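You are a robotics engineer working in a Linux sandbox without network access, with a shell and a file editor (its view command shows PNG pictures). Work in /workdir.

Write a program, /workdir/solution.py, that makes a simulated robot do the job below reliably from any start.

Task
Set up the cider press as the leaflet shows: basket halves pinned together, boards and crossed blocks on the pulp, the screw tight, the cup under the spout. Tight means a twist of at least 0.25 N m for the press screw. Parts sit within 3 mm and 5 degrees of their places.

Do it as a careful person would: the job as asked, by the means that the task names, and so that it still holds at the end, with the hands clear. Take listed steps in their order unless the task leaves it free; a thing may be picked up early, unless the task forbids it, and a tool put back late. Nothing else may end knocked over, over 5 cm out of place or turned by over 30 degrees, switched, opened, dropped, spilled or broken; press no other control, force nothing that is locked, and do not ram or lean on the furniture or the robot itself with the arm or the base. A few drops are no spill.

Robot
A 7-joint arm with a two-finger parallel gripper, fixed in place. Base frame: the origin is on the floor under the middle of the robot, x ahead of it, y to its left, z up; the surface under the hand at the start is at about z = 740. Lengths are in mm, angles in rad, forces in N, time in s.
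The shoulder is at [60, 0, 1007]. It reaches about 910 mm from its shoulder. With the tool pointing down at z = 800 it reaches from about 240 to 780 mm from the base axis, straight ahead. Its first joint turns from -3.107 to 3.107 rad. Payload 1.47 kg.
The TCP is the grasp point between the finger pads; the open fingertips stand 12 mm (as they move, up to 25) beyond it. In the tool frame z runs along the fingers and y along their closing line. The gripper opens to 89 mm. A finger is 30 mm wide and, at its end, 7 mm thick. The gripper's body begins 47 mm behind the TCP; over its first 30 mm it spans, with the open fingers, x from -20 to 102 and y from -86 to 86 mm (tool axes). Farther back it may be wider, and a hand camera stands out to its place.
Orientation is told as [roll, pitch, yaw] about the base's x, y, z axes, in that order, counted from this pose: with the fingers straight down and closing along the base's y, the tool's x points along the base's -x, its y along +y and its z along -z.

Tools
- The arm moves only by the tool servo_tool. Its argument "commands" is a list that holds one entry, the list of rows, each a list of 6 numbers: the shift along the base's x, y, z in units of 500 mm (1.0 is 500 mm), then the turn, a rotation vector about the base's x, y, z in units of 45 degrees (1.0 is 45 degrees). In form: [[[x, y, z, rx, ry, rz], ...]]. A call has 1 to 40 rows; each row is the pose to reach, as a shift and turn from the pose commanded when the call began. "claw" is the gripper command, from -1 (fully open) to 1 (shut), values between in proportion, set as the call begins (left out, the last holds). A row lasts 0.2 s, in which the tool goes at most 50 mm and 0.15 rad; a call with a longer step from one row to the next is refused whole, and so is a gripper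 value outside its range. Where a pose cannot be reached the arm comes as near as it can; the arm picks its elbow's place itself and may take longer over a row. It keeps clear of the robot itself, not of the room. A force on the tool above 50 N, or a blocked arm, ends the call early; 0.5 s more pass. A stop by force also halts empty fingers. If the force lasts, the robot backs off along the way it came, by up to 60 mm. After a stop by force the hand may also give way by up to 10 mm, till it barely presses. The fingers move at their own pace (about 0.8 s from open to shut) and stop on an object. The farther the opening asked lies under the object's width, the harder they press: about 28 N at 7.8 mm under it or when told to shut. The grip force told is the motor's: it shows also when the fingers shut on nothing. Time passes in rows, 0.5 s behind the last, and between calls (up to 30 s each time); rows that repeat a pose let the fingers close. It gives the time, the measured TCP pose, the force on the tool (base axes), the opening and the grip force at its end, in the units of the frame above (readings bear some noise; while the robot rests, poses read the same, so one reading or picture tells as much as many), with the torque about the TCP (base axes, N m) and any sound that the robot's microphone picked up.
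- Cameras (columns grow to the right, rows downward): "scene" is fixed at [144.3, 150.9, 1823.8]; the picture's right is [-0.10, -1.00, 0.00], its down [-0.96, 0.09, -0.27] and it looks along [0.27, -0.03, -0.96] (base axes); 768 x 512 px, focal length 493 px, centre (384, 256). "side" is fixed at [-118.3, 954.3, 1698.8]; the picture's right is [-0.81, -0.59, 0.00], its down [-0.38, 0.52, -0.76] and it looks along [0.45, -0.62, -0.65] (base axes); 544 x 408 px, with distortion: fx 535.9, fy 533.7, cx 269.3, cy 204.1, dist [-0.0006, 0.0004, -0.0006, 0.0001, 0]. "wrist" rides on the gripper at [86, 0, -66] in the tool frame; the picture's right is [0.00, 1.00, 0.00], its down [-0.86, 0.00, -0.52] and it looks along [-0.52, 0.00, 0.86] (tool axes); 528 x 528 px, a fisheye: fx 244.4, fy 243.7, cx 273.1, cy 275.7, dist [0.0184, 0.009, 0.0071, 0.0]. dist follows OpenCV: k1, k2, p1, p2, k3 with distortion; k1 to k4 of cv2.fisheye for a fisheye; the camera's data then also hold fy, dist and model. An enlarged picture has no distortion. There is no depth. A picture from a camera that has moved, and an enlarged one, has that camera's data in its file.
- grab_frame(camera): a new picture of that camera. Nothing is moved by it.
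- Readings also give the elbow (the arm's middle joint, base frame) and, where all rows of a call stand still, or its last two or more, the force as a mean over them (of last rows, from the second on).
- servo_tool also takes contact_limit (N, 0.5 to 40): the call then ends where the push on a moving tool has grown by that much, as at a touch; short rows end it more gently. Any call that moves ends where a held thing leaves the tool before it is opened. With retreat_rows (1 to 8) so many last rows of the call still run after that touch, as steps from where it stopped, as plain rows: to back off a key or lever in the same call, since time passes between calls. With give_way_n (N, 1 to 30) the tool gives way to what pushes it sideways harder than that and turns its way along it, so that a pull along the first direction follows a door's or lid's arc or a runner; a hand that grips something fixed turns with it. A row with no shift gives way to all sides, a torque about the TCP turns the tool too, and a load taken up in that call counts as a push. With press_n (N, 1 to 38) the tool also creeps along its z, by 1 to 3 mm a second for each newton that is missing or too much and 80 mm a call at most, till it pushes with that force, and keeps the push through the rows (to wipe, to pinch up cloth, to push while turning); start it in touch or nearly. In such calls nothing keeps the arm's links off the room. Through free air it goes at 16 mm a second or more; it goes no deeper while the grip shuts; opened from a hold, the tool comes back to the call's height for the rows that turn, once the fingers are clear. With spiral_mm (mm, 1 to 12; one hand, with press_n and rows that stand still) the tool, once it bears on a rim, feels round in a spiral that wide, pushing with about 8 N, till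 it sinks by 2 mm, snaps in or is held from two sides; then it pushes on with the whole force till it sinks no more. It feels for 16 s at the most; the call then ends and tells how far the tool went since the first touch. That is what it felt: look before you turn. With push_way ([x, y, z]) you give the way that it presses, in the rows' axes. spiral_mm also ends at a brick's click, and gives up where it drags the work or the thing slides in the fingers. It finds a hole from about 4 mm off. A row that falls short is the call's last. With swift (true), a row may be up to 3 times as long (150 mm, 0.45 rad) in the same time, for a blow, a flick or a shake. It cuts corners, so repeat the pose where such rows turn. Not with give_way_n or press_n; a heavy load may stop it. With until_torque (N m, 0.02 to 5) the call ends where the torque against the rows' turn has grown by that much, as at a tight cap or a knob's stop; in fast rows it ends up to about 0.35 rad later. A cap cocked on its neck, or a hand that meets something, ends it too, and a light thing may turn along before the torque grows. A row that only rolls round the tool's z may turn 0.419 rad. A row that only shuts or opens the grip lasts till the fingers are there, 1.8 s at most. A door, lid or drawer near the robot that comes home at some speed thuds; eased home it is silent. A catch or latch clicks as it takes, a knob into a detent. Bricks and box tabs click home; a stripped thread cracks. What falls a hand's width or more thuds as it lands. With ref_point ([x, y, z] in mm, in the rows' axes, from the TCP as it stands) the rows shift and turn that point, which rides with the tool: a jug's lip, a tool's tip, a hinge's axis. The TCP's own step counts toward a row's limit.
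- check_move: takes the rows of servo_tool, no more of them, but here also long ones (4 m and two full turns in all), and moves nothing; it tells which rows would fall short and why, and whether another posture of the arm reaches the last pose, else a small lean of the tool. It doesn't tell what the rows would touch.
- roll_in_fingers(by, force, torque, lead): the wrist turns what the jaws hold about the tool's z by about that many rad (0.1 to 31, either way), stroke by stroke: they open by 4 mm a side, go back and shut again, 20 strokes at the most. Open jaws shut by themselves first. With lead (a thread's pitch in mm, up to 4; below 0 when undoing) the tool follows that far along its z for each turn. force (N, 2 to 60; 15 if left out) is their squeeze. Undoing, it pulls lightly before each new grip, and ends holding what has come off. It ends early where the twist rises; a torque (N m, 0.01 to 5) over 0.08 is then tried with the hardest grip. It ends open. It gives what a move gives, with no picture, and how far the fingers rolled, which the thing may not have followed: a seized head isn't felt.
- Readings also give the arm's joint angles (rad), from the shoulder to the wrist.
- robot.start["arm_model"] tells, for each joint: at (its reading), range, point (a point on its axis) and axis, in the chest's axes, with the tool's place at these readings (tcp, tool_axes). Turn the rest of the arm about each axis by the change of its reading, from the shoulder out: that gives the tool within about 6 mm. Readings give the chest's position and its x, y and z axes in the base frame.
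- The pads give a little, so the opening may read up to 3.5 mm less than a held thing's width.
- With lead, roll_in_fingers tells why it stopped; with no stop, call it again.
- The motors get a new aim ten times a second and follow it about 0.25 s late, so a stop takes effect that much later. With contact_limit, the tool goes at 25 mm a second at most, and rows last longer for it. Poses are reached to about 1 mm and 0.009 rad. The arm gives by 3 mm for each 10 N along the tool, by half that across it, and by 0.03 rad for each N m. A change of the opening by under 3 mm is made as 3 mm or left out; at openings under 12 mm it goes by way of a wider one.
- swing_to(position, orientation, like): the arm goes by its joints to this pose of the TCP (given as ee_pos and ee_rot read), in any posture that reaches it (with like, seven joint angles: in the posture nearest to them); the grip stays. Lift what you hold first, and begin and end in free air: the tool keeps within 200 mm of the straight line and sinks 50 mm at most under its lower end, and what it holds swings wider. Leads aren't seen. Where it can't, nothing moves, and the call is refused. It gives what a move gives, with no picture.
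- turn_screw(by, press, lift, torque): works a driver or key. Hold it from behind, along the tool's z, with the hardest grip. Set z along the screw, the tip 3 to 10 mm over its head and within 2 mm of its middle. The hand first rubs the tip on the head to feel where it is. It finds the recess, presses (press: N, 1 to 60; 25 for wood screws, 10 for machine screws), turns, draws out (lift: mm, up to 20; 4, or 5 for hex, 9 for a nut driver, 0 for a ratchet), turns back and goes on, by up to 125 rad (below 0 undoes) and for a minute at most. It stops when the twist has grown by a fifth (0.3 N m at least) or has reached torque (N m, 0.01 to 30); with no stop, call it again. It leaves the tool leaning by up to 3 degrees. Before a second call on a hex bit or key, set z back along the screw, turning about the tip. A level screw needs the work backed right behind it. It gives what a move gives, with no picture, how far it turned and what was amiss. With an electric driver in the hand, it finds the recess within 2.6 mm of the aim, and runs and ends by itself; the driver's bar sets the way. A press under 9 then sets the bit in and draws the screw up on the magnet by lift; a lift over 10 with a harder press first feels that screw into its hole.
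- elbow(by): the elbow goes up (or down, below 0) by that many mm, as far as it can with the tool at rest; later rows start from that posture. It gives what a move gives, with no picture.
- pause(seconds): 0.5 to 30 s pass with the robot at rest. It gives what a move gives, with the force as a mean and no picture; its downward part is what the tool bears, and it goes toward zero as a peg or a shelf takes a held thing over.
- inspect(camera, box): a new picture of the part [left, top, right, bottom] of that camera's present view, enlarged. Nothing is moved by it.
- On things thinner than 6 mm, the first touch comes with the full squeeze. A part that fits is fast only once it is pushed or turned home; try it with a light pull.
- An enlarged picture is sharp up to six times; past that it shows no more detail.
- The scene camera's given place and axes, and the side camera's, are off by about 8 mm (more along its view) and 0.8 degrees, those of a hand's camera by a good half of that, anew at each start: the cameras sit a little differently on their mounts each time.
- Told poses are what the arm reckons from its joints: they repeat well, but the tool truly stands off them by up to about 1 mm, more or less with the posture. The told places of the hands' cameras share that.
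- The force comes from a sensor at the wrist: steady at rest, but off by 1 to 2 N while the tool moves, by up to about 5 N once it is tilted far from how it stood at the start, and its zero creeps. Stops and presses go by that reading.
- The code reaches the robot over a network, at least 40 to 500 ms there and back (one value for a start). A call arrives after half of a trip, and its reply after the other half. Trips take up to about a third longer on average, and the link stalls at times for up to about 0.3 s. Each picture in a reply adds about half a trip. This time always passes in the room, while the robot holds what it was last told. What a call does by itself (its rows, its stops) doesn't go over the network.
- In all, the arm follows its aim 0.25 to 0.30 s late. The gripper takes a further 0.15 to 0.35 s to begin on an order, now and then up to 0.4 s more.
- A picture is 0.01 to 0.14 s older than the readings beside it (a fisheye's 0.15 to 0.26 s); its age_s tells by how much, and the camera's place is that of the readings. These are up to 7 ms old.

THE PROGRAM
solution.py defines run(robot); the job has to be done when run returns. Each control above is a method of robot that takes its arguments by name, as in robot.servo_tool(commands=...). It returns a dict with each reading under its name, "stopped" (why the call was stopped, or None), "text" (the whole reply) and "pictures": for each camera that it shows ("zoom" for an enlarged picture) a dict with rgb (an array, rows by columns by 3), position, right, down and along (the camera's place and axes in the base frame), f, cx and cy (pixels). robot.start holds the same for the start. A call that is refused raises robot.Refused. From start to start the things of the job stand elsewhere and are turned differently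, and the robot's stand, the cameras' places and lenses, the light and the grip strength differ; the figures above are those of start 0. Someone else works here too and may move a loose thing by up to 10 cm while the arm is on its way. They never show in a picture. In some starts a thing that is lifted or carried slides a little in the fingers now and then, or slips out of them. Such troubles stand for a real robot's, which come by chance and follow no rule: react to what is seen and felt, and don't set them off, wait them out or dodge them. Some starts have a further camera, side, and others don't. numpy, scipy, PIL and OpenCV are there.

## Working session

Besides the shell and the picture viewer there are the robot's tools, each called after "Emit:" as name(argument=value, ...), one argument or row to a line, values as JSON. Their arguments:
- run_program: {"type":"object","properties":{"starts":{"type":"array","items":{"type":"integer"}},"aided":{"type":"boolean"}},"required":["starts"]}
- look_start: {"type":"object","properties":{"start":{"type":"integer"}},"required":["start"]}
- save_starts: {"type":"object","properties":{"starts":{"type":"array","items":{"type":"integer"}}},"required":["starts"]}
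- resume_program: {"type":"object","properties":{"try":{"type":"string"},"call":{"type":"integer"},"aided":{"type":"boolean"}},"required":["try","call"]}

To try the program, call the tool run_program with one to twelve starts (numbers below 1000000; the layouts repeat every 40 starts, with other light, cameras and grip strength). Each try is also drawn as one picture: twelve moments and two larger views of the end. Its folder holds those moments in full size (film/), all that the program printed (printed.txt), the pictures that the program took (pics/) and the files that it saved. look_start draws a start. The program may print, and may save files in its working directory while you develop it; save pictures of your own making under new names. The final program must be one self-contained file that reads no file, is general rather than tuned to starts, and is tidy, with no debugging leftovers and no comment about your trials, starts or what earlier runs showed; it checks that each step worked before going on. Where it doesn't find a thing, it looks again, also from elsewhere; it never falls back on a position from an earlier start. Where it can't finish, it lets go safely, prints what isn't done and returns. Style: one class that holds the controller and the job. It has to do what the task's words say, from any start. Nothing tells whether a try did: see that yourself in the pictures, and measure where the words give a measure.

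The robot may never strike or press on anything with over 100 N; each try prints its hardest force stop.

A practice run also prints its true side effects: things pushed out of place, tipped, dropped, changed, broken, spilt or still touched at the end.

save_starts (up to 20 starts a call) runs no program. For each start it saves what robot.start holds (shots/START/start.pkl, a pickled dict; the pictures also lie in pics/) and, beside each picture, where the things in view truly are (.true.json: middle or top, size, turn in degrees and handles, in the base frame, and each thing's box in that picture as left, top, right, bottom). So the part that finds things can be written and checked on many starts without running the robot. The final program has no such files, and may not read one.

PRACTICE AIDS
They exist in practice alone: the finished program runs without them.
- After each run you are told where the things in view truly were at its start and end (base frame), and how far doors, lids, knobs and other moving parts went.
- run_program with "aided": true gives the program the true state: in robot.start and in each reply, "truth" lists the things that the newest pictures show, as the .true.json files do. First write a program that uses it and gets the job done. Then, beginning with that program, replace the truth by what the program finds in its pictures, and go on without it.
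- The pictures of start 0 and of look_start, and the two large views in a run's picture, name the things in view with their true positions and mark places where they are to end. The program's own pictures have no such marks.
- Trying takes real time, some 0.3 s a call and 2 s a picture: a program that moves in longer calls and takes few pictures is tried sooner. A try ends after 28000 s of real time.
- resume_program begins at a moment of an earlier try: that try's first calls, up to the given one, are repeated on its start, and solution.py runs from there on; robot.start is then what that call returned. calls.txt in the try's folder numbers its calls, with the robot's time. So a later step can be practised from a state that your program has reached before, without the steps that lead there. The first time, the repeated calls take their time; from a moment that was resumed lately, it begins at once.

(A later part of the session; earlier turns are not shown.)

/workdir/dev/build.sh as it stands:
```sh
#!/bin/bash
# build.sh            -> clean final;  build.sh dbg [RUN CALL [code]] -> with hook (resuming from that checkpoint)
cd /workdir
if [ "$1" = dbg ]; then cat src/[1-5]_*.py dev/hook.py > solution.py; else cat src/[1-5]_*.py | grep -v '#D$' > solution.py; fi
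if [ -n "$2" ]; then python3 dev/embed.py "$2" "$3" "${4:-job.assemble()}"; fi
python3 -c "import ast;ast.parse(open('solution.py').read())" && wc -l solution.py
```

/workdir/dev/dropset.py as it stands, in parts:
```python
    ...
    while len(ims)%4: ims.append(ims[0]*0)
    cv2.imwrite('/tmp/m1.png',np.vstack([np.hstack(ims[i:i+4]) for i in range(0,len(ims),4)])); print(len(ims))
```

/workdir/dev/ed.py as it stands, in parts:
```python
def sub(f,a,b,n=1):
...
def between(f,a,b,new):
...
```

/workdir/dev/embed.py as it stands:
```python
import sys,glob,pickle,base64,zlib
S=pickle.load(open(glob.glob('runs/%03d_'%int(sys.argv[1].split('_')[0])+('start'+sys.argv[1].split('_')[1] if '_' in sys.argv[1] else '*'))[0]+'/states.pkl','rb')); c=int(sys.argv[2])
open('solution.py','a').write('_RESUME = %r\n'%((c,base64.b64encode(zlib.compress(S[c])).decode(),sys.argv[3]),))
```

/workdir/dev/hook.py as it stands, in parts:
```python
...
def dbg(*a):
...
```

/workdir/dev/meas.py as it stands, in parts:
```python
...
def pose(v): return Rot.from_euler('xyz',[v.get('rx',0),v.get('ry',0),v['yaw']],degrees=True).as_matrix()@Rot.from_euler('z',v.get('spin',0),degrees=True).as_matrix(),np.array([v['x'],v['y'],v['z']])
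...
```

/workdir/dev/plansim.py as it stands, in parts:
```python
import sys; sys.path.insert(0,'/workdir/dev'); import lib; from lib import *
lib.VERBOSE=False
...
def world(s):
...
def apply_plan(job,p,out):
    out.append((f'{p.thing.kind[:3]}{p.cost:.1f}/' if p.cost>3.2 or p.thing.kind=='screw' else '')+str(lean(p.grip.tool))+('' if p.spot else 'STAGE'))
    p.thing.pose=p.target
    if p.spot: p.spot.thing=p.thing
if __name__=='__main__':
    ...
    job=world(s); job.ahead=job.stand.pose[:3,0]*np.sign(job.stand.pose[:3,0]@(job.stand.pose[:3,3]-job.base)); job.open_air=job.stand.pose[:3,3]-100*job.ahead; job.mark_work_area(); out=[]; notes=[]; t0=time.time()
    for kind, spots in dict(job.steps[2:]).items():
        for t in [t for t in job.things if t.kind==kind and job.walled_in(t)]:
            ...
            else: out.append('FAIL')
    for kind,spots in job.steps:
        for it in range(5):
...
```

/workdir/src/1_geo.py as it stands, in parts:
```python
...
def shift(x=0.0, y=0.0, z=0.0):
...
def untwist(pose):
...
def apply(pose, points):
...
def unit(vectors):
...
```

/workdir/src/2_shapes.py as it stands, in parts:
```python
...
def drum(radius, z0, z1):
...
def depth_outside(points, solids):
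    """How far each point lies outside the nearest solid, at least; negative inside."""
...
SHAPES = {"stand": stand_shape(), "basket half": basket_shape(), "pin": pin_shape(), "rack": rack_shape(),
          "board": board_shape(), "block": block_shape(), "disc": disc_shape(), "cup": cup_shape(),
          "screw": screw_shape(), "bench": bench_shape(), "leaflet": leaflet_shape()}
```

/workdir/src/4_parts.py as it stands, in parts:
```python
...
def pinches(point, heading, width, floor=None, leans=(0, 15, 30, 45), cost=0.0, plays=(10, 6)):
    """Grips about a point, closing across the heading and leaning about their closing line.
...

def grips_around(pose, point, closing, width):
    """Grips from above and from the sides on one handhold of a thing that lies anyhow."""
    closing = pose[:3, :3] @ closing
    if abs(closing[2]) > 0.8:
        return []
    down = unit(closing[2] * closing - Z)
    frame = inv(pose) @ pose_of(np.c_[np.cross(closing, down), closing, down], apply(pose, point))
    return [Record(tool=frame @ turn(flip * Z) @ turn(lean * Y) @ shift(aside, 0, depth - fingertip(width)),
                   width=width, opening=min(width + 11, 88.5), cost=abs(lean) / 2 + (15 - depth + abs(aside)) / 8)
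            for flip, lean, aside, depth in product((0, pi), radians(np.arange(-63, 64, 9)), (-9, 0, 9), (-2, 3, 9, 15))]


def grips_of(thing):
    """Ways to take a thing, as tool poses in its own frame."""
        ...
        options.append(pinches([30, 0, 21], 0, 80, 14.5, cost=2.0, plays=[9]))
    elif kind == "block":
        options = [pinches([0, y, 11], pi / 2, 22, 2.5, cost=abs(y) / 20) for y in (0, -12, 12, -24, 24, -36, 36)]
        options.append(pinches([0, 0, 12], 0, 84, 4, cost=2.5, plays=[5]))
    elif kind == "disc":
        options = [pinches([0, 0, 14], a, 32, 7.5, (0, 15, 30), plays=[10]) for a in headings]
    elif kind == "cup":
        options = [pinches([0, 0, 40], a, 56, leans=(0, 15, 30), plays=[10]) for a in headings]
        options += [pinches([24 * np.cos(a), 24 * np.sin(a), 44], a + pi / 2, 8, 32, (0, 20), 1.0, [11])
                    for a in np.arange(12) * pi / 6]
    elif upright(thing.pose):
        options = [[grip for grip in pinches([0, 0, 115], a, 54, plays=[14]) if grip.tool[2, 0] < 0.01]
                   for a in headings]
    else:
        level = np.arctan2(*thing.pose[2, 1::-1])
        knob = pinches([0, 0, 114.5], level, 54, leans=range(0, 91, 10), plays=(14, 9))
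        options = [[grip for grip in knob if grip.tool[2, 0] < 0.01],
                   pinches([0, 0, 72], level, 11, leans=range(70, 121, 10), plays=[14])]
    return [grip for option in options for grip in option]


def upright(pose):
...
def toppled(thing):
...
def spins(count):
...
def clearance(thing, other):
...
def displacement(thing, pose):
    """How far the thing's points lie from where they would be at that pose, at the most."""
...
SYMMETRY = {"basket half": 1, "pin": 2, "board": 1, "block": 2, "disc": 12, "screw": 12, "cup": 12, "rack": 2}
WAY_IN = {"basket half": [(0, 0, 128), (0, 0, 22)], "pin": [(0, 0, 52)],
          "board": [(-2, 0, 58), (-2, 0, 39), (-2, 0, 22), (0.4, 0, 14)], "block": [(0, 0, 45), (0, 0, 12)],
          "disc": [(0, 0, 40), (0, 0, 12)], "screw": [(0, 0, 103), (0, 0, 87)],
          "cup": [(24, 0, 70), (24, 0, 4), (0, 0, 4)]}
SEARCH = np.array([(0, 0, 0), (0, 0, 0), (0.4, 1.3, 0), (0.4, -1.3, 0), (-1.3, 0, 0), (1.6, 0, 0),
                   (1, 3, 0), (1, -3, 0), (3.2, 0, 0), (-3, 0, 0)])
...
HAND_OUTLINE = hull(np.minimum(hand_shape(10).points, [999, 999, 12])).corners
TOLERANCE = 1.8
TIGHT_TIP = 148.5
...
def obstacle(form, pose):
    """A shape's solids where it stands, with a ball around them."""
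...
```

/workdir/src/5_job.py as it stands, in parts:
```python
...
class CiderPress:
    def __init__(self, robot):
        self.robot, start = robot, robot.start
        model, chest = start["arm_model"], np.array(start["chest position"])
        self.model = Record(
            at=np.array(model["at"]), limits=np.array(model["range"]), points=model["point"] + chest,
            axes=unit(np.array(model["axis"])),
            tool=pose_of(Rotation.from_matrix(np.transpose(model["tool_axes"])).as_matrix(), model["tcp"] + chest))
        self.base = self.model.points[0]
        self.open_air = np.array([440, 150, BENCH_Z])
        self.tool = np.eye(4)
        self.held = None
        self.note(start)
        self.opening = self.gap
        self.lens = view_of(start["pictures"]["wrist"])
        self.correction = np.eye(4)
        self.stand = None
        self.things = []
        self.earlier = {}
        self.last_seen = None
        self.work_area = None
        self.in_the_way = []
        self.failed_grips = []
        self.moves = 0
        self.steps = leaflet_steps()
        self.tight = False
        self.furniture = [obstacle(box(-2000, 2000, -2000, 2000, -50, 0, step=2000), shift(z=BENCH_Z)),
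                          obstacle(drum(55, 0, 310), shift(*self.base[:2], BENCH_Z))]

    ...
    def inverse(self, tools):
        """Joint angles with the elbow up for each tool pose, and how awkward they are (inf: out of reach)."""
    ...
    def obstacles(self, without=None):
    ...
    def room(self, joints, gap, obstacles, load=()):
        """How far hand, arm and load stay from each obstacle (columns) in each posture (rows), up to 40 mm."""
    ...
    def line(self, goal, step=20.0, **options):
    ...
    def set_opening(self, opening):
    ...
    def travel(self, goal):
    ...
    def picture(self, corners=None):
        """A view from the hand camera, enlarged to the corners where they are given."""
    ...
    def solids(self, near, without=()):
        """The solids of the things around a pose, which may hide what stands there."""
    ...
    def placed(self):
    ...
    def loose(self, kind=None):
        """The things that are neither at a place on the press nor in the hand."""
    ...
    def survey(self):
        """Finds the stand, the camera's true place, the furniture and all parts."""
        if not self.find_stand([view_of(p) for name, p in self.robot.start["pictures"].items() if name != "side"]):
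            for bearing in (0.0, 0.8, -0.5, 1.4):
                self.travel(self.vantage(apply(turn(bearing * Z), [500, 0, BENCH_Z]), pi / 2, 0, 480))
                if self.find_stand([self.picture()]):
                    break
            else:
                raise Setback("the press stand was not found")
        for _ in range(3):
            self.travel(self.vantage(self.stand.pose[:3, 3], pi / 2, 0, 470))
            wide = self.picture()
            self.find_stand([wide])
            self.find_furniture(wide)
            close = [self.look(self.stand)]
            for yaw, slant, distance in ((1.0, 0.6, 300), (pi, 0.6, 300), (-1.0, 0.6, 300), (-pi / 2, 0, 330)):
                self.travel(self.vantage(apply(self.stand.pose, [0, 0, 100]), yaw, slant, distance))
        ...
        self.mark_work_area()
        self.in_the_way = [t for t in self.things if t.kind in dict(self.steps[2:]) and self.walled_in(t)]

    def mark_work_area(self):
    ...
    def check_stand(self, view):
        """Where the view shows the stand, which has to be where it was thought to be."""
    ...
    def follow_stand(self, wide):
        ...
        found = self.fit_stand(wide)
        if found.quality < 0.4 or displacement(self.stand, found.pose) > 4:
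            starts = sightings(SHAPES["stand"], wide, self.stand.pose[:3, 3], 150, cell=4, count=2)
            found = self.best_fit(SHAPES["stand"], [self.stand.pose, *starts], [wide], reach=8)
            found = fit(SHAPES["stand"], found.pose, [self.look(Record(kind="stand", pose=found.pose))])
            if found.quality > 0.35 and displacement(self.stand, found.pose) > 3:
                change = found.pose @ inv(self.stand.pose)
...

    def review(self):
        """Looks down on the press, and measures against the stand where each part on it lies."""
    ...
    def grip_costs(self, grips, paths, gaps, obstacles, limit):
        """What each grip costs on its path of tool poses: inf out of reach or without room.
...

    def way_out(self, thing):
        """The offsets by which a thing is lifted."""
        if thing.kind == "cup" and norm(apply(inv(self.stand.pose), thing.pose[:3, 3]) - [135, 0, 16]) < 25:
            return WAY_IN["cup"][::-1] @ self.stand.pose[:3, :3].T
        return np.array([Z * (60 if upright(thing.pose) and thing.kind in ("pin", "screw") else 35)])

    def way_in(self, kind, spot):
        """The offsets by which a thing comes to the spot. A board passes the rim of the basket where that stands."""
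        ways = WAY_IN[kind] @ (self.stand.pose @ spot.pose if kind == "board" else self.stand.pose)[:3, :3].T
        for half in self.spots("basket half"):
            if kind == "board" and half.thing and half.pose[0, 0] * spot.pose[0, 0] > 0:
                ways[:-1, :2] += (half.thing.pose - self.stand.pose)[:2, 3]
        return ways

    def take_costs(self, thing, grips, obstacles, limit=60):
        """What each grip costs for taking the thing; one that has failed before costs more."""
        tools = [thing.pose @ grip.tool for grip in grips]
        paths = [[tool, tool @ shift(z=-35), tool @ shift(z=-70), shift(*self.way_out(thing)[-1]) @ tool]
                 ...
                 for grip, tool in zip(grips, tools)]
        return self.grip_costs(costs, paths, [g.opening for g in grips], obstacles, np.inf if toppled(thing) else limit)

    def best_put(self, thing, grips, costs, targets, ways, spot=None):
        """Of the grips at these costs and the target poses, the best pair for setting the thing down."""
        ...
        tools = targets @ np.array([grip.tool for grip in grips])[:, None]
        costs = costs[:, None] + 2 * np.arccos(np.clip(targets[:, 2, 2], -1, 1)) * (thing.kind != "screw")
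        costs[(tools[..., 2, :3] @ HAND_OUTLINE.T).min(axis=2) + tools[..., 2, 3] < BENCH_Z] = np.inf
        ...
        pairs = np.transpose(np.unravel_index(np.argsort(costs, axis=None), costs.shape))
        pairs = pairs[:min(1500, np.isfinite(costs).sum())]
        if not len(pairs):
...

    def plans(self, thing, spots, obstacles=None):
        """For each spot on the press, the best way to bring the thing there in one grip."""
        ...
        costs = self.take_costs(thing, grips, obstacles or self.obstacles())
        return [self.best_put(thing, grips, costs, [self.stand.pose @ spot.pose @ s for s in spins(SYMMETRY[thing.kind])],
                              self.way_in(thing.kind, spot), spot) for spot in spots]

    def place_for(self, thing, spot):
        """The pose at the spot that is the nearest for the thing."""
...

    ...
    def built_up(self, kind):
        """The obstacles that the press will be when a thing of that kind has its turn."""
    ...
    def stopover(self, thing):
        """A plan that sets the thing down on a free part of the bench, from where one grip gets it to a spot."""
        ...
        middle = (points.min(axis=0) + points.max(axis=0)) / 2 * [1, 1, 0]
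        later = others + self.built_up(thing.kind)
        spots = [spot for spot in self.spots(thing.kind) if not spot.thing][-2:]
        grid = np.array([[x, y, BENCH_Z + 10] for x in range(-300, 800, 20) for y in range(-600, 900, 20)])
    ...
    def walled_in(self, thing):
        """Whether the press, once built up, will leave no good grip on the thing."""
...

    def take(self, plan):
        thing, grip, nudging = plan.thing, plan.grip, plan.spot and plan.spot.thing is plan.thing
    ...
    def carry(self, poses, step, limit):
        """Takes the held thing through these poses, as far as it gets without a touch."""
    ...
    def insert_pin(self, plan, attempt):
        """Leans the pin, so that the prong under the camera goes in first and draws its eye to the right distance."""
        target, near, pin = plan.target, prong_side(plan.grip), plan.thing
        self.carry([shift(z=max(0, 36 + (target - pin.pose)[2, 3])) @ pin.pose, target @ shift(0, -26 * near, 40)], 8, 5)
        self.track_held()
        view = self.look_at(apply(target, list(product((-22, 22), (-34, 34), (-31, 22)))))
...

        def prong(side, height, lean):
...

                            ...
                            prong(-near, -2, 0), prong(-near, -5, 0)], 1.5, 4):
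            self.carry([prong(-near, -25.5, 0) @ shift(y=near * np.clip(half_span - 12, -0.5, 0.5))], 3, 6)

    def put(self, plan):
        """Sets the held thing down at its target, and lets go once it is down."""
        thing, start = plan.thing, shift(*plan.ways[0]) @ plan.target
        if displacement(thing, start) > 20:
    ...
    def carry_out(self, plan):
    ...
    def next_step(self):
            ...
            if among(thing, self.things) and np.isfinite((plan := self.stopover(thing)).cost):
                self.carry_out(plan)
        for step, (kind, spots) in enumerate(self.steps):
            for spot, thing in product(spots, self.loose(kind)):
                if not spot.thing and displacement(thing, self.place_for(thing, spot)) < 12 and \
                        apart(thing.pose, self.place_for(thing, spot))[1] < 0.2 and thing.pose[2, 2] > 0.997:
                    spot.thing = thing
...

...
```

```bash
cd /workdir/dev; export OMP_NUM_THREADS=1; python3 - <<'EOF1'
import sys,re; sys.path.insert(0,'/workdir/dev')
from ed import *
sub('4','if abs(closing[2]) > 0.8:','if abs(closing[2]) > 0.9:')
sub('5','costs[:, None] + 2 * np.arccos','costs[:, None] + 3 * np.arccos')
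import cv2,numpy as np,glob
ims=[]
for s in (27,32,39):
    f=glob.glob(f'/workdir/shots/{s}/pics/*scene.png')[0]; im=cv2.imread(f); ims.append(cv2.resize(im[60:420,130:660],None,fx=1,fy=1))
cv2.imwrite('/tmp/m1.png',np.hstack(ims))
EOF1
cat > /tmp/a.py <<'EOF1'
import sys; sys.path.insert(0,'/workdir/dev'); from plansim import *
for s in range(40):
    job=world(s); S=job.stand.pose; lf=job.furniture[3] if len(job.furniture)>3 else None
    d=depth_outside(np.array([S[:3,3]+20*Z]),[x for f in job.furniture[3:] for x in f.solids])[0] if lf else -1
    print(s,'r%.0f'%norm(S[:2,3]-[60,0]),'y%.0f'%np.degrees(untwist(S)[5]),'L%.0f'%d,end=' | ')
EOF1
python3 /tmp/a.py
```

```text
0 r424 y-180 L132 | 1 r577 y-138 L131 | 2 r518 y179 L146 | 3 r601 y-136 L159 | 4 r467 y169 L141 | 5 r517 y-179 L135 | 6 r530 y-178 L172 | 7 r620 y-178 L152 | 8 r567 y-130 L151 | 9 r620 y-135 L170 | 10 r643 y-133 L142 | 11 r461 y-180 L148 | 12 r661 y-141 L176 | 13 r609 y-127 L153 | 14 r573 y-136 L161 | 15 r570 y-135 L171 | 16 r595 y-135 L168 | 17 r641 y-132 L145 | 18 r578 y-179 L158 | 19 r596 y-129 L148 | 20 r642 y-138 L130 | 21 r456 y-180 L155 | 22 r457 y-179 L142 | 23 r652 y-127 L158 | 24 r445 y-180 L157 | 25 r543 y-175 L358 | 26 r461 y178 L129 | 27 r701 y-132 L142 | 28 r639 y-131 L142 | 29 r595 y-135 L154 | 30 r610 y-137 L143 | 31 r470 y-180 L120 | 32 r486 y0 L178 | 33 r465 y-179 L153 | 34 r595 y-135 L165 | 35 r432 y-179 L173 | 36 r502 y-179 L154 | 37 r553 y-180 L147 | 38 r480 y-175 L142 | 39 r449 y178 L164 | 
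```

View /tmp/m1.png

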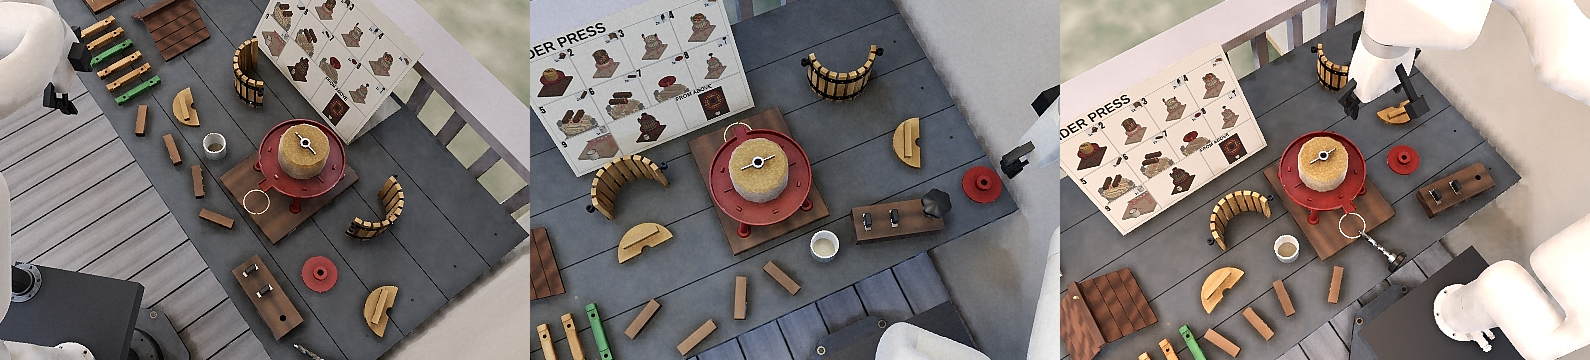

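```bash
cd /workdir/dev; export OMP_NUM_THREADS=1; cat > /tmp/e.py <<'EOF1'
import sys,re; sys.path.insert(0,'/workdir/dev')
from ed import *
sub('4','''                   pinches([0, 0, 72], level, 11, leans=range(70, 121, 10), plays=[14])]
''','''                   pinches([0, 0, 72], level, 11, leans=range(70, 121, 10), plays=[14])]
        options += [grips_around(thing.pose, z * Z, unit(np.cross(thing.pose[2, :3], Z)), 11, 3.0) for z in (45, 70)]
''')
sub('4','def grips_around(pose, point, closing, width):','def grips_around(pose, point, closing, width, cost=0.0):')
sub('4','''cost=abs(lean) / 2 + (15 - depth + abs(aside)) / 8)
            for flip, lean, aside, depth in product((0, pi), radians(np.arange(-63, 64, 9)), (-9, 0, 9), (-2, 3, 9, 15))]''','''
                   cost=cost + abs(lean) / 2 + (15 - depth + abs(aside)) / 8)
            for flip, lean, aside, depth in product((0, pi), radians(range(-63, 64, 9)), (-9, 0, 9), depths)]''')
sub('4','88.5), \n','88.5),\n')
sub('4','''    down = unit(closing[2] * closing - Z)
''','''    down, depths = unit(closing[2] * closing - Z), (4.5, 8) if width == 11 else (-2, 3, 9, 15)
''')
sub('4','''          "cup": [(24, 0, 70), (24, 0, 4), (0, 0, 4)]}''','''          "cup": [(24, 0, 70), (24, 0, 4), (0, 0, 4)]}
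CUP_FROM_THE_SIDE = [[(0, y, 70), (0, y, 4), (0, 0, 4)] for y in (-55, 55)]''')
between('5','    def way_out(self','    def take_costs','''    def way_out(self, thing):
        """The offsets by which a thing is lifted."""
        local = apply(inv(self.stand.pose), thing.pose[:3, 3])
        if thing.kind == "cup" and upright(thing.pose) and norm(local - [135, 0, 16]) < 25:
            return min(self.ways_in("cup"), key=lambda ways: ways[0] @ self.ahead)[::-1]
        return np.array([Z * (60 if upright(thing.pose) and thing.kind in ("pin", "screw") else 35)])

    def ways_in(self, kind, spot=None):
        """The ways by which a thing can come to the spot, each as offsets from it."""
        ways = np.array([WAY_IN[kind]] + CUP_FROM_THE_SIDE * (kind == "cup"))
        ways = ways @ (self.stand.pose @ spot.pose if kind == "board" else self.stand.pose)[:3, :3].T
        for half in self.spots("basket half"):
            if kind == "board" and half.thing and half.pose[0, 0] * spot.pose[0, 0] > 0:
                ways[:, :-1, :2] += (half.thing.pose - self.stand.pose)[:2, 3]  # past the rim, where that stands
        return ways

''')
between('5','''        return [self.best_put(thing, grips, costs, [self.stand.pose @ spot.pose @ s''','    def place_for','''        plans = []
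        for spot in spots:
            targets = [self.stand.pose @ spot.pose @ spin for spin in spins(SYMMETRY[thing.kind])]
            options = (self.best_put(thing, grips, costs, targets, ways, spot) for ways in self.ways_in(thing.kind, spot))
            plans.append(next((plan for plan in options if np.isfinite(plan.cost)), Record(cost=np.inf)))
        return plans

''')
sub('5','''        self.in_the_way = [t for t in self.things if t.kind in dict(self.steps[2:]) and self.walled_in(t)]
''','''        self.plan_ahead()
''')
sub('5','''    def take(self, plan):''','''    def plan_ahead(self):
        """Decides whether the stand has to come nearer, and which parts have to be moved before the work begins."""
        inward = (self.base - self.stand.pose[:3, 3]) * [1, 1, 0]
        self.in_the_way = [t for t in self.things if t.kind in dict(self.steps[2:]) and self.walled_in(t)]
        if norm(inward) > UPRIGHT_REACH:
            self.nearer = Record(kind="stand", pose=shift(*44 * unit(inward)) @ self.stand.pose)
            self.in_the_way += [t for t in self.things if t.kind not in ("rack", "pin") and clearance(t, self.nearer) < 14]

    def draw_stand_in(self):
        """Draws the stand a little nearer by the rim of its tray, so that an upright hand can reach the screw."""
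        way, self.nearer = shift(*(self.nearer.pose - self.stand.pose)[:3, 3]), None
        toward = np.arctan2(*(way[:3, 3] @ self.stand.pose[:3, :3])[1::-1])
        grips = [self.stand.pose @ grip.tool for a in toward + radians([-20, 20, -35, 35])
                 for grip in pinches([100 * np.cos(a), 100 * np.sin(a), 92], a + pi / 2, 4, 87, [0], plays=[10])]
        costs = self.grip_costs(np.arange(len(grips)) // 4, [[shift(z=40) @ grip, grip] for grip in grips],
                                [16] * len(grips), self.obstacles(), len(grips))
        grip = grips[np.argmin(costs)]
        self.set_opening(16)
        self.travel(shift(z=40) @ grip)
        self.check_stand(self.picture())
        if self.line(grip, 8, contact_limit=6):
            self.set_opening(-1)
            self.line(way @ grip, 4, contact_limit=40)
            dbg("   drawn", self.force, self.gap)  #D
            self.stand.pose = shift(*(self.tool - grip)[:2, 3]) @ self.stand.pose
            self.set_opening(16)
        self.line(shift(z=40) @ self.tool, 10)
        self.review()

    def take(self, plan):''')
sub('5','''        later = others + self.built_up(thing.kind)
''','''        later = others + self.built_up(thing.kind) + ([obstacle(SHAPES["stand"], self.nearer.pose)] if self.nearer else [])
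''')
sub('5','''        self.in_the_way = []
''','''        self.in_the_way = []
        self.nearer = None
''')
sub('5','''                self.carry_out(plan)
        for step, (kind, spots) in enumerate(self.steps):
            for spot, thing in product''','''                self.carry_out(plan)
        if self.nearer:
            self.draw_stand_in()
        for step, (kind, spots) in enumerate(self.steps):
            for spot, thing in product''')
sub('4','TOLERANCE = 1.8','UPRIGHT_REACH = 664\nTOLERANCE = 1.8')
sub('5','''        if found.quality < 0.4 or displacement(self.stand, found.pose) > 4:
            starts''','''        if found.quality < 0.4 or displacement(self.stand, found.pose) > 4 or not self.placed():
            starts''')
sub('5','''            if found.quality > 0.35 and displacement(self.stand, found.pose) > 3:''','''            if found.quality > 0.35 and displacement(self.stand, found.pose) > 3 * bool(self.placed()):''')
between('/workdir/dev/plansim.py','    for kind, spots in dict(job.steps[2:]).items():','    for kind,spots in job.steps:','''    job.plan_ahead()
    for t in job.in_the_way:
        p=job.stopover(t); out.append('early-'+t.kind)
        if np.isfinite(p.cost): apply_plan(job,p,out)
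        else: out.append('FAIL')
    if job.nearer: job.stand.pose=job.nearer.pose; job.nearer=None; out.append('PULL')
''')
EOF1
python3 /tmp/e.py; timeout 500 python3 plansim.py 27 32 39 7 12 23
```

```text
27 early-block blo5.1/0STAGE early-block blo5.9/15STAGE PULL 15 40 20 20 0 0STAGE BOA:XXX 0 0 blo7.0/45 15 15 scr5.1/90STAGE scr1.7/50 0 t38 
   board r=725 grips 98 reach 56 free 31 leans [0, 15, 30, 45] put reach 0 []
32 15 0 pin4.0/40 0 0 0 0 0 0 15 15 scr1.1/0 CUP:XXX t39 
   cup r=305 grips 132 reach 110 free 62 leans [0, 15, 20, 30] put reach 400 [(30, {'stand': -3}), (30, {'stand': -3}), (30, {'stand': -3})]
39 early-screw FAIL 0 0 0 0 0 0 0 0 15 15 0 SCR:XXX 0 t10 
   screw r=294 grips 424 reach 99 free 0 [(87, {'col': -1}), (87, {'col': 0, 'stand': -1}), (96, {'stand': -6, 'basket half': -1}), (96, {'col': -3, 'stand': -7, 'screw': 0})]
7 40 40 10 10 0 0 0 0 15 15 0 scr5.5/80STAGE scr1.9/60 0 t19
12 30 30 pin3.6/30 20 boa4.7/15 15 15 0 30 15 15 scr2.6/15 0 t8
23 40 15 20 10 15 0 0 0 30 15 15 scr5.7/90STAGE scr1.8/50 0 t16
```

```bash
cd /workdir/dev; export OMP_NUM_THREADS=1; python3 - <<'EOF1'
import sys,re; sys.path.insert(0,'/workdir/dev')
from ed import *
sub('4','(-2, 0, 58), (-2, 0, 39)','(-2, 0, 47), (-2, 0, 39)')
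sub('5','shift(*44 * unit(inward))','shift(*46 * unit(inward))')
EOF1
cat > /tmp/a.py <<'EOF1'
import sys; sys.path.insert(0,'/workdir/dev'); from plansim import *
job=world(39); t=job.loose('screw')[0]; S=job.stand.pose
print('tip,knob in stand',apply(inv(S)@t.pose,[[0,0,0],[0,0,115]]).round(), apply(t.pose,[[0,0,0],[0,0,115]]).round())
names=['floor','col','wall','leaf','leaf2','stand']+[x.kind for x in job.things]; G=grips_of(t); obs=job.obstacles(); R=[]
for g in G:
    a=t.pose@g.tool; j,s=job.inverse([a,a@shift(z=-35),a@shift(z=-70),shift(z=35)@a])
    if np.isfinite(s).all(): r=job.room(j,g.opening,obs); R.append((r.min(),g,r,j))
R.sort(key=lambda x:-x[0])
for m,g,r,j in R[:6]: print(g.tool[:3,3].round(),lean(t.pose@g.tool),(t.pose@g.tool)[:3,2].round(1),(t.pose@g.tool)[:3,0].round(1),{n:r[:,i].round() for i,n in enumerate(names) if r[:,i].min()<3},j[2].round(1))
job=world(32); t=job.loose('cup')[0]; sp=job.spots('cup')[0]; obs=job.furniture+[obstacle(SHAPES['stand'],job.stand.pose)]+job.built_up('cup'); names=['floor','col','wall','leaf','leaf2','stand']+[n for n,s in job.steps[:-1] for _ in s]
G=grips_of(t); G=[g for g in G if g.width==8][:6]+[g for g in G if g.width==56][:10]
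for ways in job.ways_in('cup',sp):
    R=[]
    for g,(n,s) in product(G,enumerate(spins(12))):
        a=job.stand.pose@sp.pose@s@g.tool; j,st=job.inverse([shift(*w)@a for w in [0*Z,45*Z,*ways[:2]]])
        if np.isfinite(st).all(): r=job.room(j,g.opening-3,obs); R.append((r.min(),g,r,n))
    R.sort(key=lambda x:-x[0])
    for m,g,r,n in R[:3]: print(ways[0].round(),g.width,n,lean(g.tool),{n:r[:,i].round() for i,n in enumerate(names) if r[:,i].min()<3})
EOF1
python3 /tmp/a.py
```

```text
tip,knob in stand [[157.   8.  22.]
 [270.  30.  28.]] [[345.  75. 762.]
 [231.  57. 768.]]
[-21.  -0.  37.] 0 [-0. -0. -1.] [1.  0.2 0. ] {'col': array([ 9., -1., 12., -1.]), 'stand': array([ 3., 21., 22., 21.])} [ 0.3 -0.6  0.   2.9  0.   0.8  0.1]
[-17.  -0.  37.] 0 [-0. -0. -1.] [1.  0.2 0. ] {'col': array([10.,  0.,  9.,  0.]), 'stand': array([-1., 21., 22., 21.])} [ 0.3 -0.6  0.   2.9  0.   0.8  0.1]
[-20.  -0.  43.] 9 [-0.2 -0.  -1. ] [ 1.   0.2 -0.2] {'stand': array([-6.,  8.,  7., 14.])} [ 0.3 -0.4  0.   2.8  0.   0.9  0.1]
[-21.  -0.  52.] 9 [-0.2 -0.  -1. ] [ 1.   0.2 -0.2] {'stand': array([-6., 17., 13., 22.])} [ 0.3 -0.5  0.   2.8  0.   1.   0.1]
[-21.  -0.  77.] 9 [-0.2 -0.  -1. ] [ 1.   0.2 -0.2] {'col': array([ 5.,  3., 21., -3.]), 'stand': array([-7., 23., 36., 23.]), 'screw': array([-0., 18., 40., 13.])} [ 0.3 -0.6  0.   2.9  0.   1.   0.1]
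[-18.  -0.  77.] 9 [-0.2 -0.  -1. ] [ 1.   0.2 -0.2] {'col': array([ 6.,  3., 18., -3.]), 'stand': array([-7., 19., 37., 20.]), 'screw': array([-0., 17., 38., 12.])} [ 0.3 -0.6  0.   2.9  0.   1.   0.1]
[24.  0. 70.] 56 4 30 {'stand': array([-3., -1., 18.,  1.])}
[24.  0. 70.] 56 10 30 {'stand': array([-3., -1., 18.,  1.])}
[24.  0. 70.] 56 10 30 {'stand': array([-3., -1., 18.,  1.])}
[  0. -55.  70.] 56 4 30 {'stand': array([-3., -1., 20.,  5.])}
[  0. -55.  70.] 56 10 30 {'stand': array([-3., -1., 20.,  5.])}
[  0. -55.  70.] 56 10 30 {'stand': array([-3., -1., 20.,  5.])}
[ 0. 55. 70.] 8 7 20 {'stand': array([-4.,  1., 21., -2.]), 'basket half': array([-2.,  8., -0., -6.]), 'screw': array([-8., 40., 39., -8.])}
[ 0. 55. 70.] 8 7 20 {'stand': array([-4.,  1., 21., -2.]), 'basket half': array([-3.,  5., -0., -6.]), 'screw': array([-8., 40., 39., -8.])}
[ 0. 55. 70.] 8 5 20 {'stand': array([-4.,  1., 26.,  5.]), 'basket half': array([ -3.,   5.,  27., -10.]), 'board': array([ 9., 19., 38.,  1.]), 'screw': array([-10.,  28.,  35.,  -8.])}
```

```bash
cd /workdir/dev; export OMP_NUM_THREADS=1; python3 - <<'EOF1'
import sys,re; sys.path.insert(0,'/workdir/dev')
from ed import *
sub('5','drum(55, 0, 310)','drum(49, 0, 310)')
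EOF1
cat > /tmp/a.py <<'EOF1'
import sys; sys.path.insert(0,'/workdir/dev'); from plansim import *
job=world(32); t=job.loose('cup')[0]; sp=job.spots('cup')[0]; obs=job.furniture+[obstacle(SHAPES['stand'],job.stand.pose)]+job.built_up('cup'); names=['floor','col','wall','leaf','leaf2','stand']+[n for n,s in job.steps[:-1] for _ in s]
print(apply(inv(job.stand.pose),job.furniture[3].middle),job.furniture[3].solids[0]@job.stand.pose)
G=grips_of(t); G=[g for g in G if g.width==8][:6]
for ways in job.ways_in('cup',sp)[1:2]:
    for g,(n,s) in product(G,enumerate(spins(12))):
        if n not in (0,1,11): continue
        a=job.stand.pose@sp.pose@s@g.tool; j,st=job.inverse([shift(*w)@a for w in [0*Z,45*Z,*ways[:2]]])
        r=job.room(j,g.opening-3,obs); print(g.width,n,lean(g.tool),st.max().round(1),{n:r[:,i].round() for i,n in enumerate(names) if r[:,i].min()<3})
EOF1
python3 /tmp/a.py
```

```text
[266.7  146.99 126.49] [[  -0.87   -0.01    0.5   168.4 ]
 [   0.01   -1.      0.    -64.68]
 [  -0.     -0.     -1.      0.  ]
 [  -0.01    1.     -0.   -355.32]
 [   0.96    0.01    0.27 -408.25]]
8 0 20 0.0 {'screw': array([-15.,  16.,  40.,  29.])}
8 1 20 0.0 {'screw': array([-8., 20., 40., 17.])}
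8 11 20 0.0 {'stand': array([ 1., 12., 36., 17.]), 'block': array([ 1., 21., 40.,  8.]), 'disc': array([-12.,  27.,  40.,  10.]), 'screw': array([-21., -13.,  40.,  21.])}
8 0 0 0.0 {'disc': array([ 2., 40., 40., 14.]), 'screw': array([-16.,   7.,  40.,  -8.])}
8 1 0 0.0 {'stand': array([ 2., 13., 27., 18.]), 'disc': array([ 2., 40., 40.,  6.]), 'screw': array([-19.,   7.,  40.,  -8.])}
8 11 0 0.0 {'stand': array([ 2., 13., 34., 19.]), 'disc': array([ 2., 40., 40., 17.]), 'screw': array([-15.,   7.,  40.,  -7.])}
8 0 20 0.0 {'screw': array([-17.,   8.,  40., -12.])}
8 1 20 0.0 {'stand': array([ 1., 12., 27.,  6.]), 'basket half': array([ 4.,  5.,  7., -9.]), 'board': array([17., 19., 27.,  2.]), 'disc': array([-8., 36., 21., -5.]), 'screw': array([-33.,  -4.,  19., -45.])}
8 11 20 0.3 {'screw': array([-20.,  17.,  40., -13.])}
8 0 20 0.0 {'screw': array([-17.,   8.,  40., -12.])}
8 1 20 0.0 {'stand': array([ 1., 12., 27., -1.]), 'basket half': array([ 4.,  5.,  7., -9.]), 'board': array([17., 19., 27.,  2.]), 'disc': array([-8., 36., 21., -5.]), 'screw': array([-33.,  -4.,  19., -45.])}
8 11 20 0.1 {'screw': array([-20.,  17.,  40., -13.])}
8 0 0 0.0 {'disc': array([ 2., 40., 40., 14.]), 'screw': array([-16.,   7.,  40.,  -8.])}
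8 1 0 0.0 {'stand': array([ 2., 13., 27., 18.]), 'disc': array([ 2., 40., 40.,  6.]), 'screw': array([-19.,   7.,  40.,  -8.])}
8 11 0 0.0 {'stand': array([ 2., 13., 34., 19.]), 'disc': array([ 2., 40., 40., 17.]), 'screw': array([-15.,   7.,  40.,  -7.])}
8 0 20 0.0 {'screw': array([-15.,  16.,  40.,  29.])}
8 1 20 0.0 {'screw': array([-8., 20., 40., 17.])}
8 11 20 0.0 {'stand': array([ 1., 12., 36., 17.]), 'block': array([ 1., 21., 40.,  8.]), 'disc': array([-12.,  27.,  40.,   9.]), 'screw': array([-21., -13.,  40.,  21.])}
```

```bash
cd /workdir/dev; export OMP_NUM_THREADS=1; python3 - <<'EOF1'
import sys,re; sys.path.insert(0,'/workdir/dev')
from ed import *
sub('4','a + pi / 2, 8, 32, (0, 20), 1.0, [11])','a + pi / 2, 8, 32, (0, 20, 35), 1.0, [11])')
sub('/workdir/dev/plansim.py','    p.thing.pose=p.target\n',"    p.thing.pose=shift(z=-13.5*bool(p.spot and p.thing.kind=='screw'))@p.target\n")
EOF1
timeout 500 python3 plansim.py 27 32 39; sed -n '/def insert_pin/,/def put/p' ../src/5_job.py >/dev/null; python3 final.py 21; python3 final.py 23
```

```text
27 early-block blo5.1/0STAGE early-block blo5.9/15STAGE PULL 15 40 20 20 0 boa5.6/0STAGE boa3.7/30 0 0 blo6.8/45 15 15 scr5.1/90STAGE scr1.7/50 0 t26
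32 15 0 pin4.0/40 0 0 0 0 0 0 15 15 scr1.1/0 CUP:XXX t38 
   cup r=305 grips 180 reach 143 free 62 leans [0, 15, 20, 30] put reach 400 [(30, {'stand': -3}), (30, {'stand': -3}), (30, {'stand': -3})]
39 early-screw scr9.8/87STAGE 0 0 0 0 0 0 0 0 15 15 0 scr2.6/60 0 t12
0 bas(0,0,0) bas(1,2,0) pin(-2,1,0 y-4) pin(2,1,0 y-5) boa(0,0,0) boa far blo far blo far blo far blo far dis far scr far cup far
10 bas(-2,0,0) bas(-1,1,0) pin(-3,2,0)! pin(-1,2,0) boa(0,1,0) boa(-1,1,0) blo(-2,0,0) blo(-2,1,0) blo(-1,1,0) blo(-1,-1,0) dis(0,1,0) scr(0,0,-13) cup(-1,0,0)
3 bas(-1,0,0) bas(-1,0,0) pin(0,0,0) pin(-3,0,0) boa(0,1,0) boa(-2,0,0) blo(0,-1,0) blo(-2,0,0) blo(-1,-1,0) blo(-1,1,0) dis(0,1,0) scr far cup far
4 bas(-1,0,0) bas(0,1,0) pin(-1,1,0) pin(0,1,0) boa(0,0,0) boa(-1,-1,0) blo(-1,1,0) blo(-1,1,0) blo(1,1,0) blo(0,0,0) dis(0,0,0) scr(0,0,-13) cup(1,-1,0)
5 bas(0,1,0) bas(0,0,0) pin(0,1,0 y3) pin(0,1,0) boa(1,1,0) boa(-1,0,0) blo(-1,1,0) blo(-2,1,0) blo(0,0,0) blo(-1,1,0) dis(0,1,0) scr(0,0,-13) cup(0,0,0)
6 bas(-1,1,0) bas(1,1,0) pin(-1,1,0) pin(0,0,0) boa(1,1,0) boa(-1,1,0) blo(1,0,0) blo(1,1,0) blo(0,1,0) blo(1,-1,0) dis(1,0,0) scr(0,0,-13) cup(0,-1,0)
8 bas(-1,-1,0) bas(-1,0,0) pin(-1,1,0 y-4) pin(0,0,0 y-3) boa(0,0,0) boa(-1,-1,0) blo(-1,-1,0) blo(0,-1,0) blo(0,-1,0) blo(0,-1,0) dis(0,0,0) scr far cup far
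9 bas(-1,0,0) bas(0,1,0) pin(0,0,0) pin(-1,0,0) boa(0,-1,0) boa(1,-1,0) blo(-1,-1,0) blo(0,0,0) blo(-1,0,0) blo(0,0,0) dis(0,-1,0) scr(0,-1,-13) cup(-1,-1,0)
11 bas(-1,0,0) bas(0,0,0) pin(-1,1,0) pin(-1,0,0) boa(0,1,0) boa(0,0,0) blo(0,0,0) blo(-1,1,0) blo(0,-2,0) blo(0,1,0) dis(0,0,0) scr(0,0,-13) cup(-1,-1,0)
7 bas(1,0,0) bas(1,-1,0) pin(1,-1,0) pin far boa far boa far blo far blo far blo far blo far dis far scr far cup far
```

```bash
cd /workdir/dev; export OMP_NUM_THREADS=1; python3 - <<'EOF1'
import sys,re; sys.path.insert(0,'/workdir/dev')
from ed import *
sub('5','min(1500, np','min(2400, np')
sub('5','''            self.carry([prong(-near, -25.5, 0) @ shift(y=near * np.clip(half_span - 12, -0.5, 0.5))], 3, 6)
''','''            self.carry([prong(-near, -25.5, 0) @ shift(y=near * np.clip(half_span - 12, -0.5, 0.5))], 3, 6)
        if (pin.pose - target)[2, 3] < 2:
            plan.target = self.place_for(pin, plan.spot)
            self.carry([shift(z=(pin.pose - plan.target)[2, 3] + 0.8) @ plan.target], 1, 6)
''')
sub('5','''        """Leans the pin, so that the prong under the camera goes in first and draws its eye to the right distance."""''',
'''        """Leans the pin, so that the prong under the camera goes in first and draws its eye to the right distance.

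        Once it is down, the pin is moved to its very place within the play of the eyes.
        """''')
EOF1
timeout 500 python3 plansim.py 32; ./build.sh dbg
```

```text
32 15 0 pin4.0/40 0 0 0 0 0 0 15 15 scr1.1/0 CUP:XXX t37 
   cup r=305 grips 180 reach 143 free 62 leans [0, 15, 20, 30] put reach 400 [(30, {'stand': -3}), (30, {'stand': -3}), (30, {'stand': -3})]
1942 solution.py
```

```bash
cd /workdir/dev; export OMP_NUM_THREADS=1; cat > /tmp/a.py <<'EOF1'
import sys; sys.path.insert(0,'/workdir/dev'); from plansim import *
job=world(32); t=job.loose('cup')[0]; sp=job.spots('cup')[0]; obs=job.furniture+[obstacle(SHAPES['stand'],job.stand.pose)]+job.built_up('screw')+[obstacle(SHAPES['screw'],job.stand.pose@shift(z=148.5))]; names=['floor','col','wall','leaf','leaf2','stand']+[n for n,s in job.steps[:-1] for _ in s]
G=grips_of(t); c=job.take_costs(t,G,job.obstacles()); print([(g.width,lean(g.tool)) for g,x in zip(G,c) if np.isfinite(x) and g.width==8])
G=[g for g in G if g.width==8][:10]; R=[]
for ways in job.ways_in('cup',sp):
    for g,(n,s) in product(G,enumerate(spins(12))):
        a=job.stand.pose@sp.pose@s@g.tool; j,st=job.inverse([shift(*w)@a for w in [0*Z,45*Z,*ways[:2]]])
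        r=job.room(j,g.opening-3,obs); R.append((r.min(),ways[0].round(),n,lean(g.tool),st.max().round(1),{n:r[:,i].round() for i,n in enumerate(names) if r[:,i].min()<5}))
R.sort(key=lambda r:-r[0])
for r in R[:6]: print(*r)
EOF1
python3 /tmp/a.py
```

```text
[(8, 0), (8, 0), (8, 0), (8, 0), (8, 20), (8, 0), (8, 20), (8, 20), (8, 0), (8, 0), (8, 20), (8, 20), (8, 0), (8, 20), (8, 20), (8, 0), (8, 20), (8, 0), (8, 20), (8, 0), (8, 0), (8, 0), (8, 20), (8, 0), (8, 0), (8, 20), (8, 0), (8, 20), (8, 20), (8, 0), (8, 20), (8, 0), (8, 20), (8, 20), (8, 0), (8, 20), (8, 0), (8, 20), (8, 0)]
9.680496215820312 [  0. -55.  70.] 1 35 0.6 {}
8.751118796212332 [  0. -55.  70.] 1 35 0.6 {}
7.737387052642784 [24.  0. 70.] 0 35 0.0 {}
7.737387052642784 [24.  0. 70.] 0 35 0.0 {}
7.737387052642784 [  0. -55.  70.] 0 35 0.0 {}
7.737387052642784 [  0. -55.  70.] 0 35 0.0 {}
```

```bash
cd /workdir/dev; export OMP_NUM_THREADS=1; python3 - <<'EOF1'
import sys,re; sys.path.insert(0,'/workdir/dev')
from ed import *
sub('5','def take_costs(self, thing, grips, obstacles, limit=60):','def take_costs(self, thing, grips, obstacles, limit=np.inf):')
sub('5','np.inf if toppled(thing) else limit)','limit)')
EOF1
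timeout 500 python3 plansim.py 32 0; ./build.sh dbg
```

```text
32 15 0 pin4.0/40 0 0 0 0 0 0 15 15 scr1.1/0 CUP:XXX t60 
   cup r=305 grips 180 reach 143 free 62 leans [0, 15, 20, 30] put reach 400 [(30, {'stand': -3}), (30, {'stand': -3}), (30, {'stand': -3})]
0 0 0 10 0 0 0 0 0 blo3.2/15 15 0 scr5.1/80STAGE scr1.9/60 cup3.6/0 t29
1942 solution.py
```

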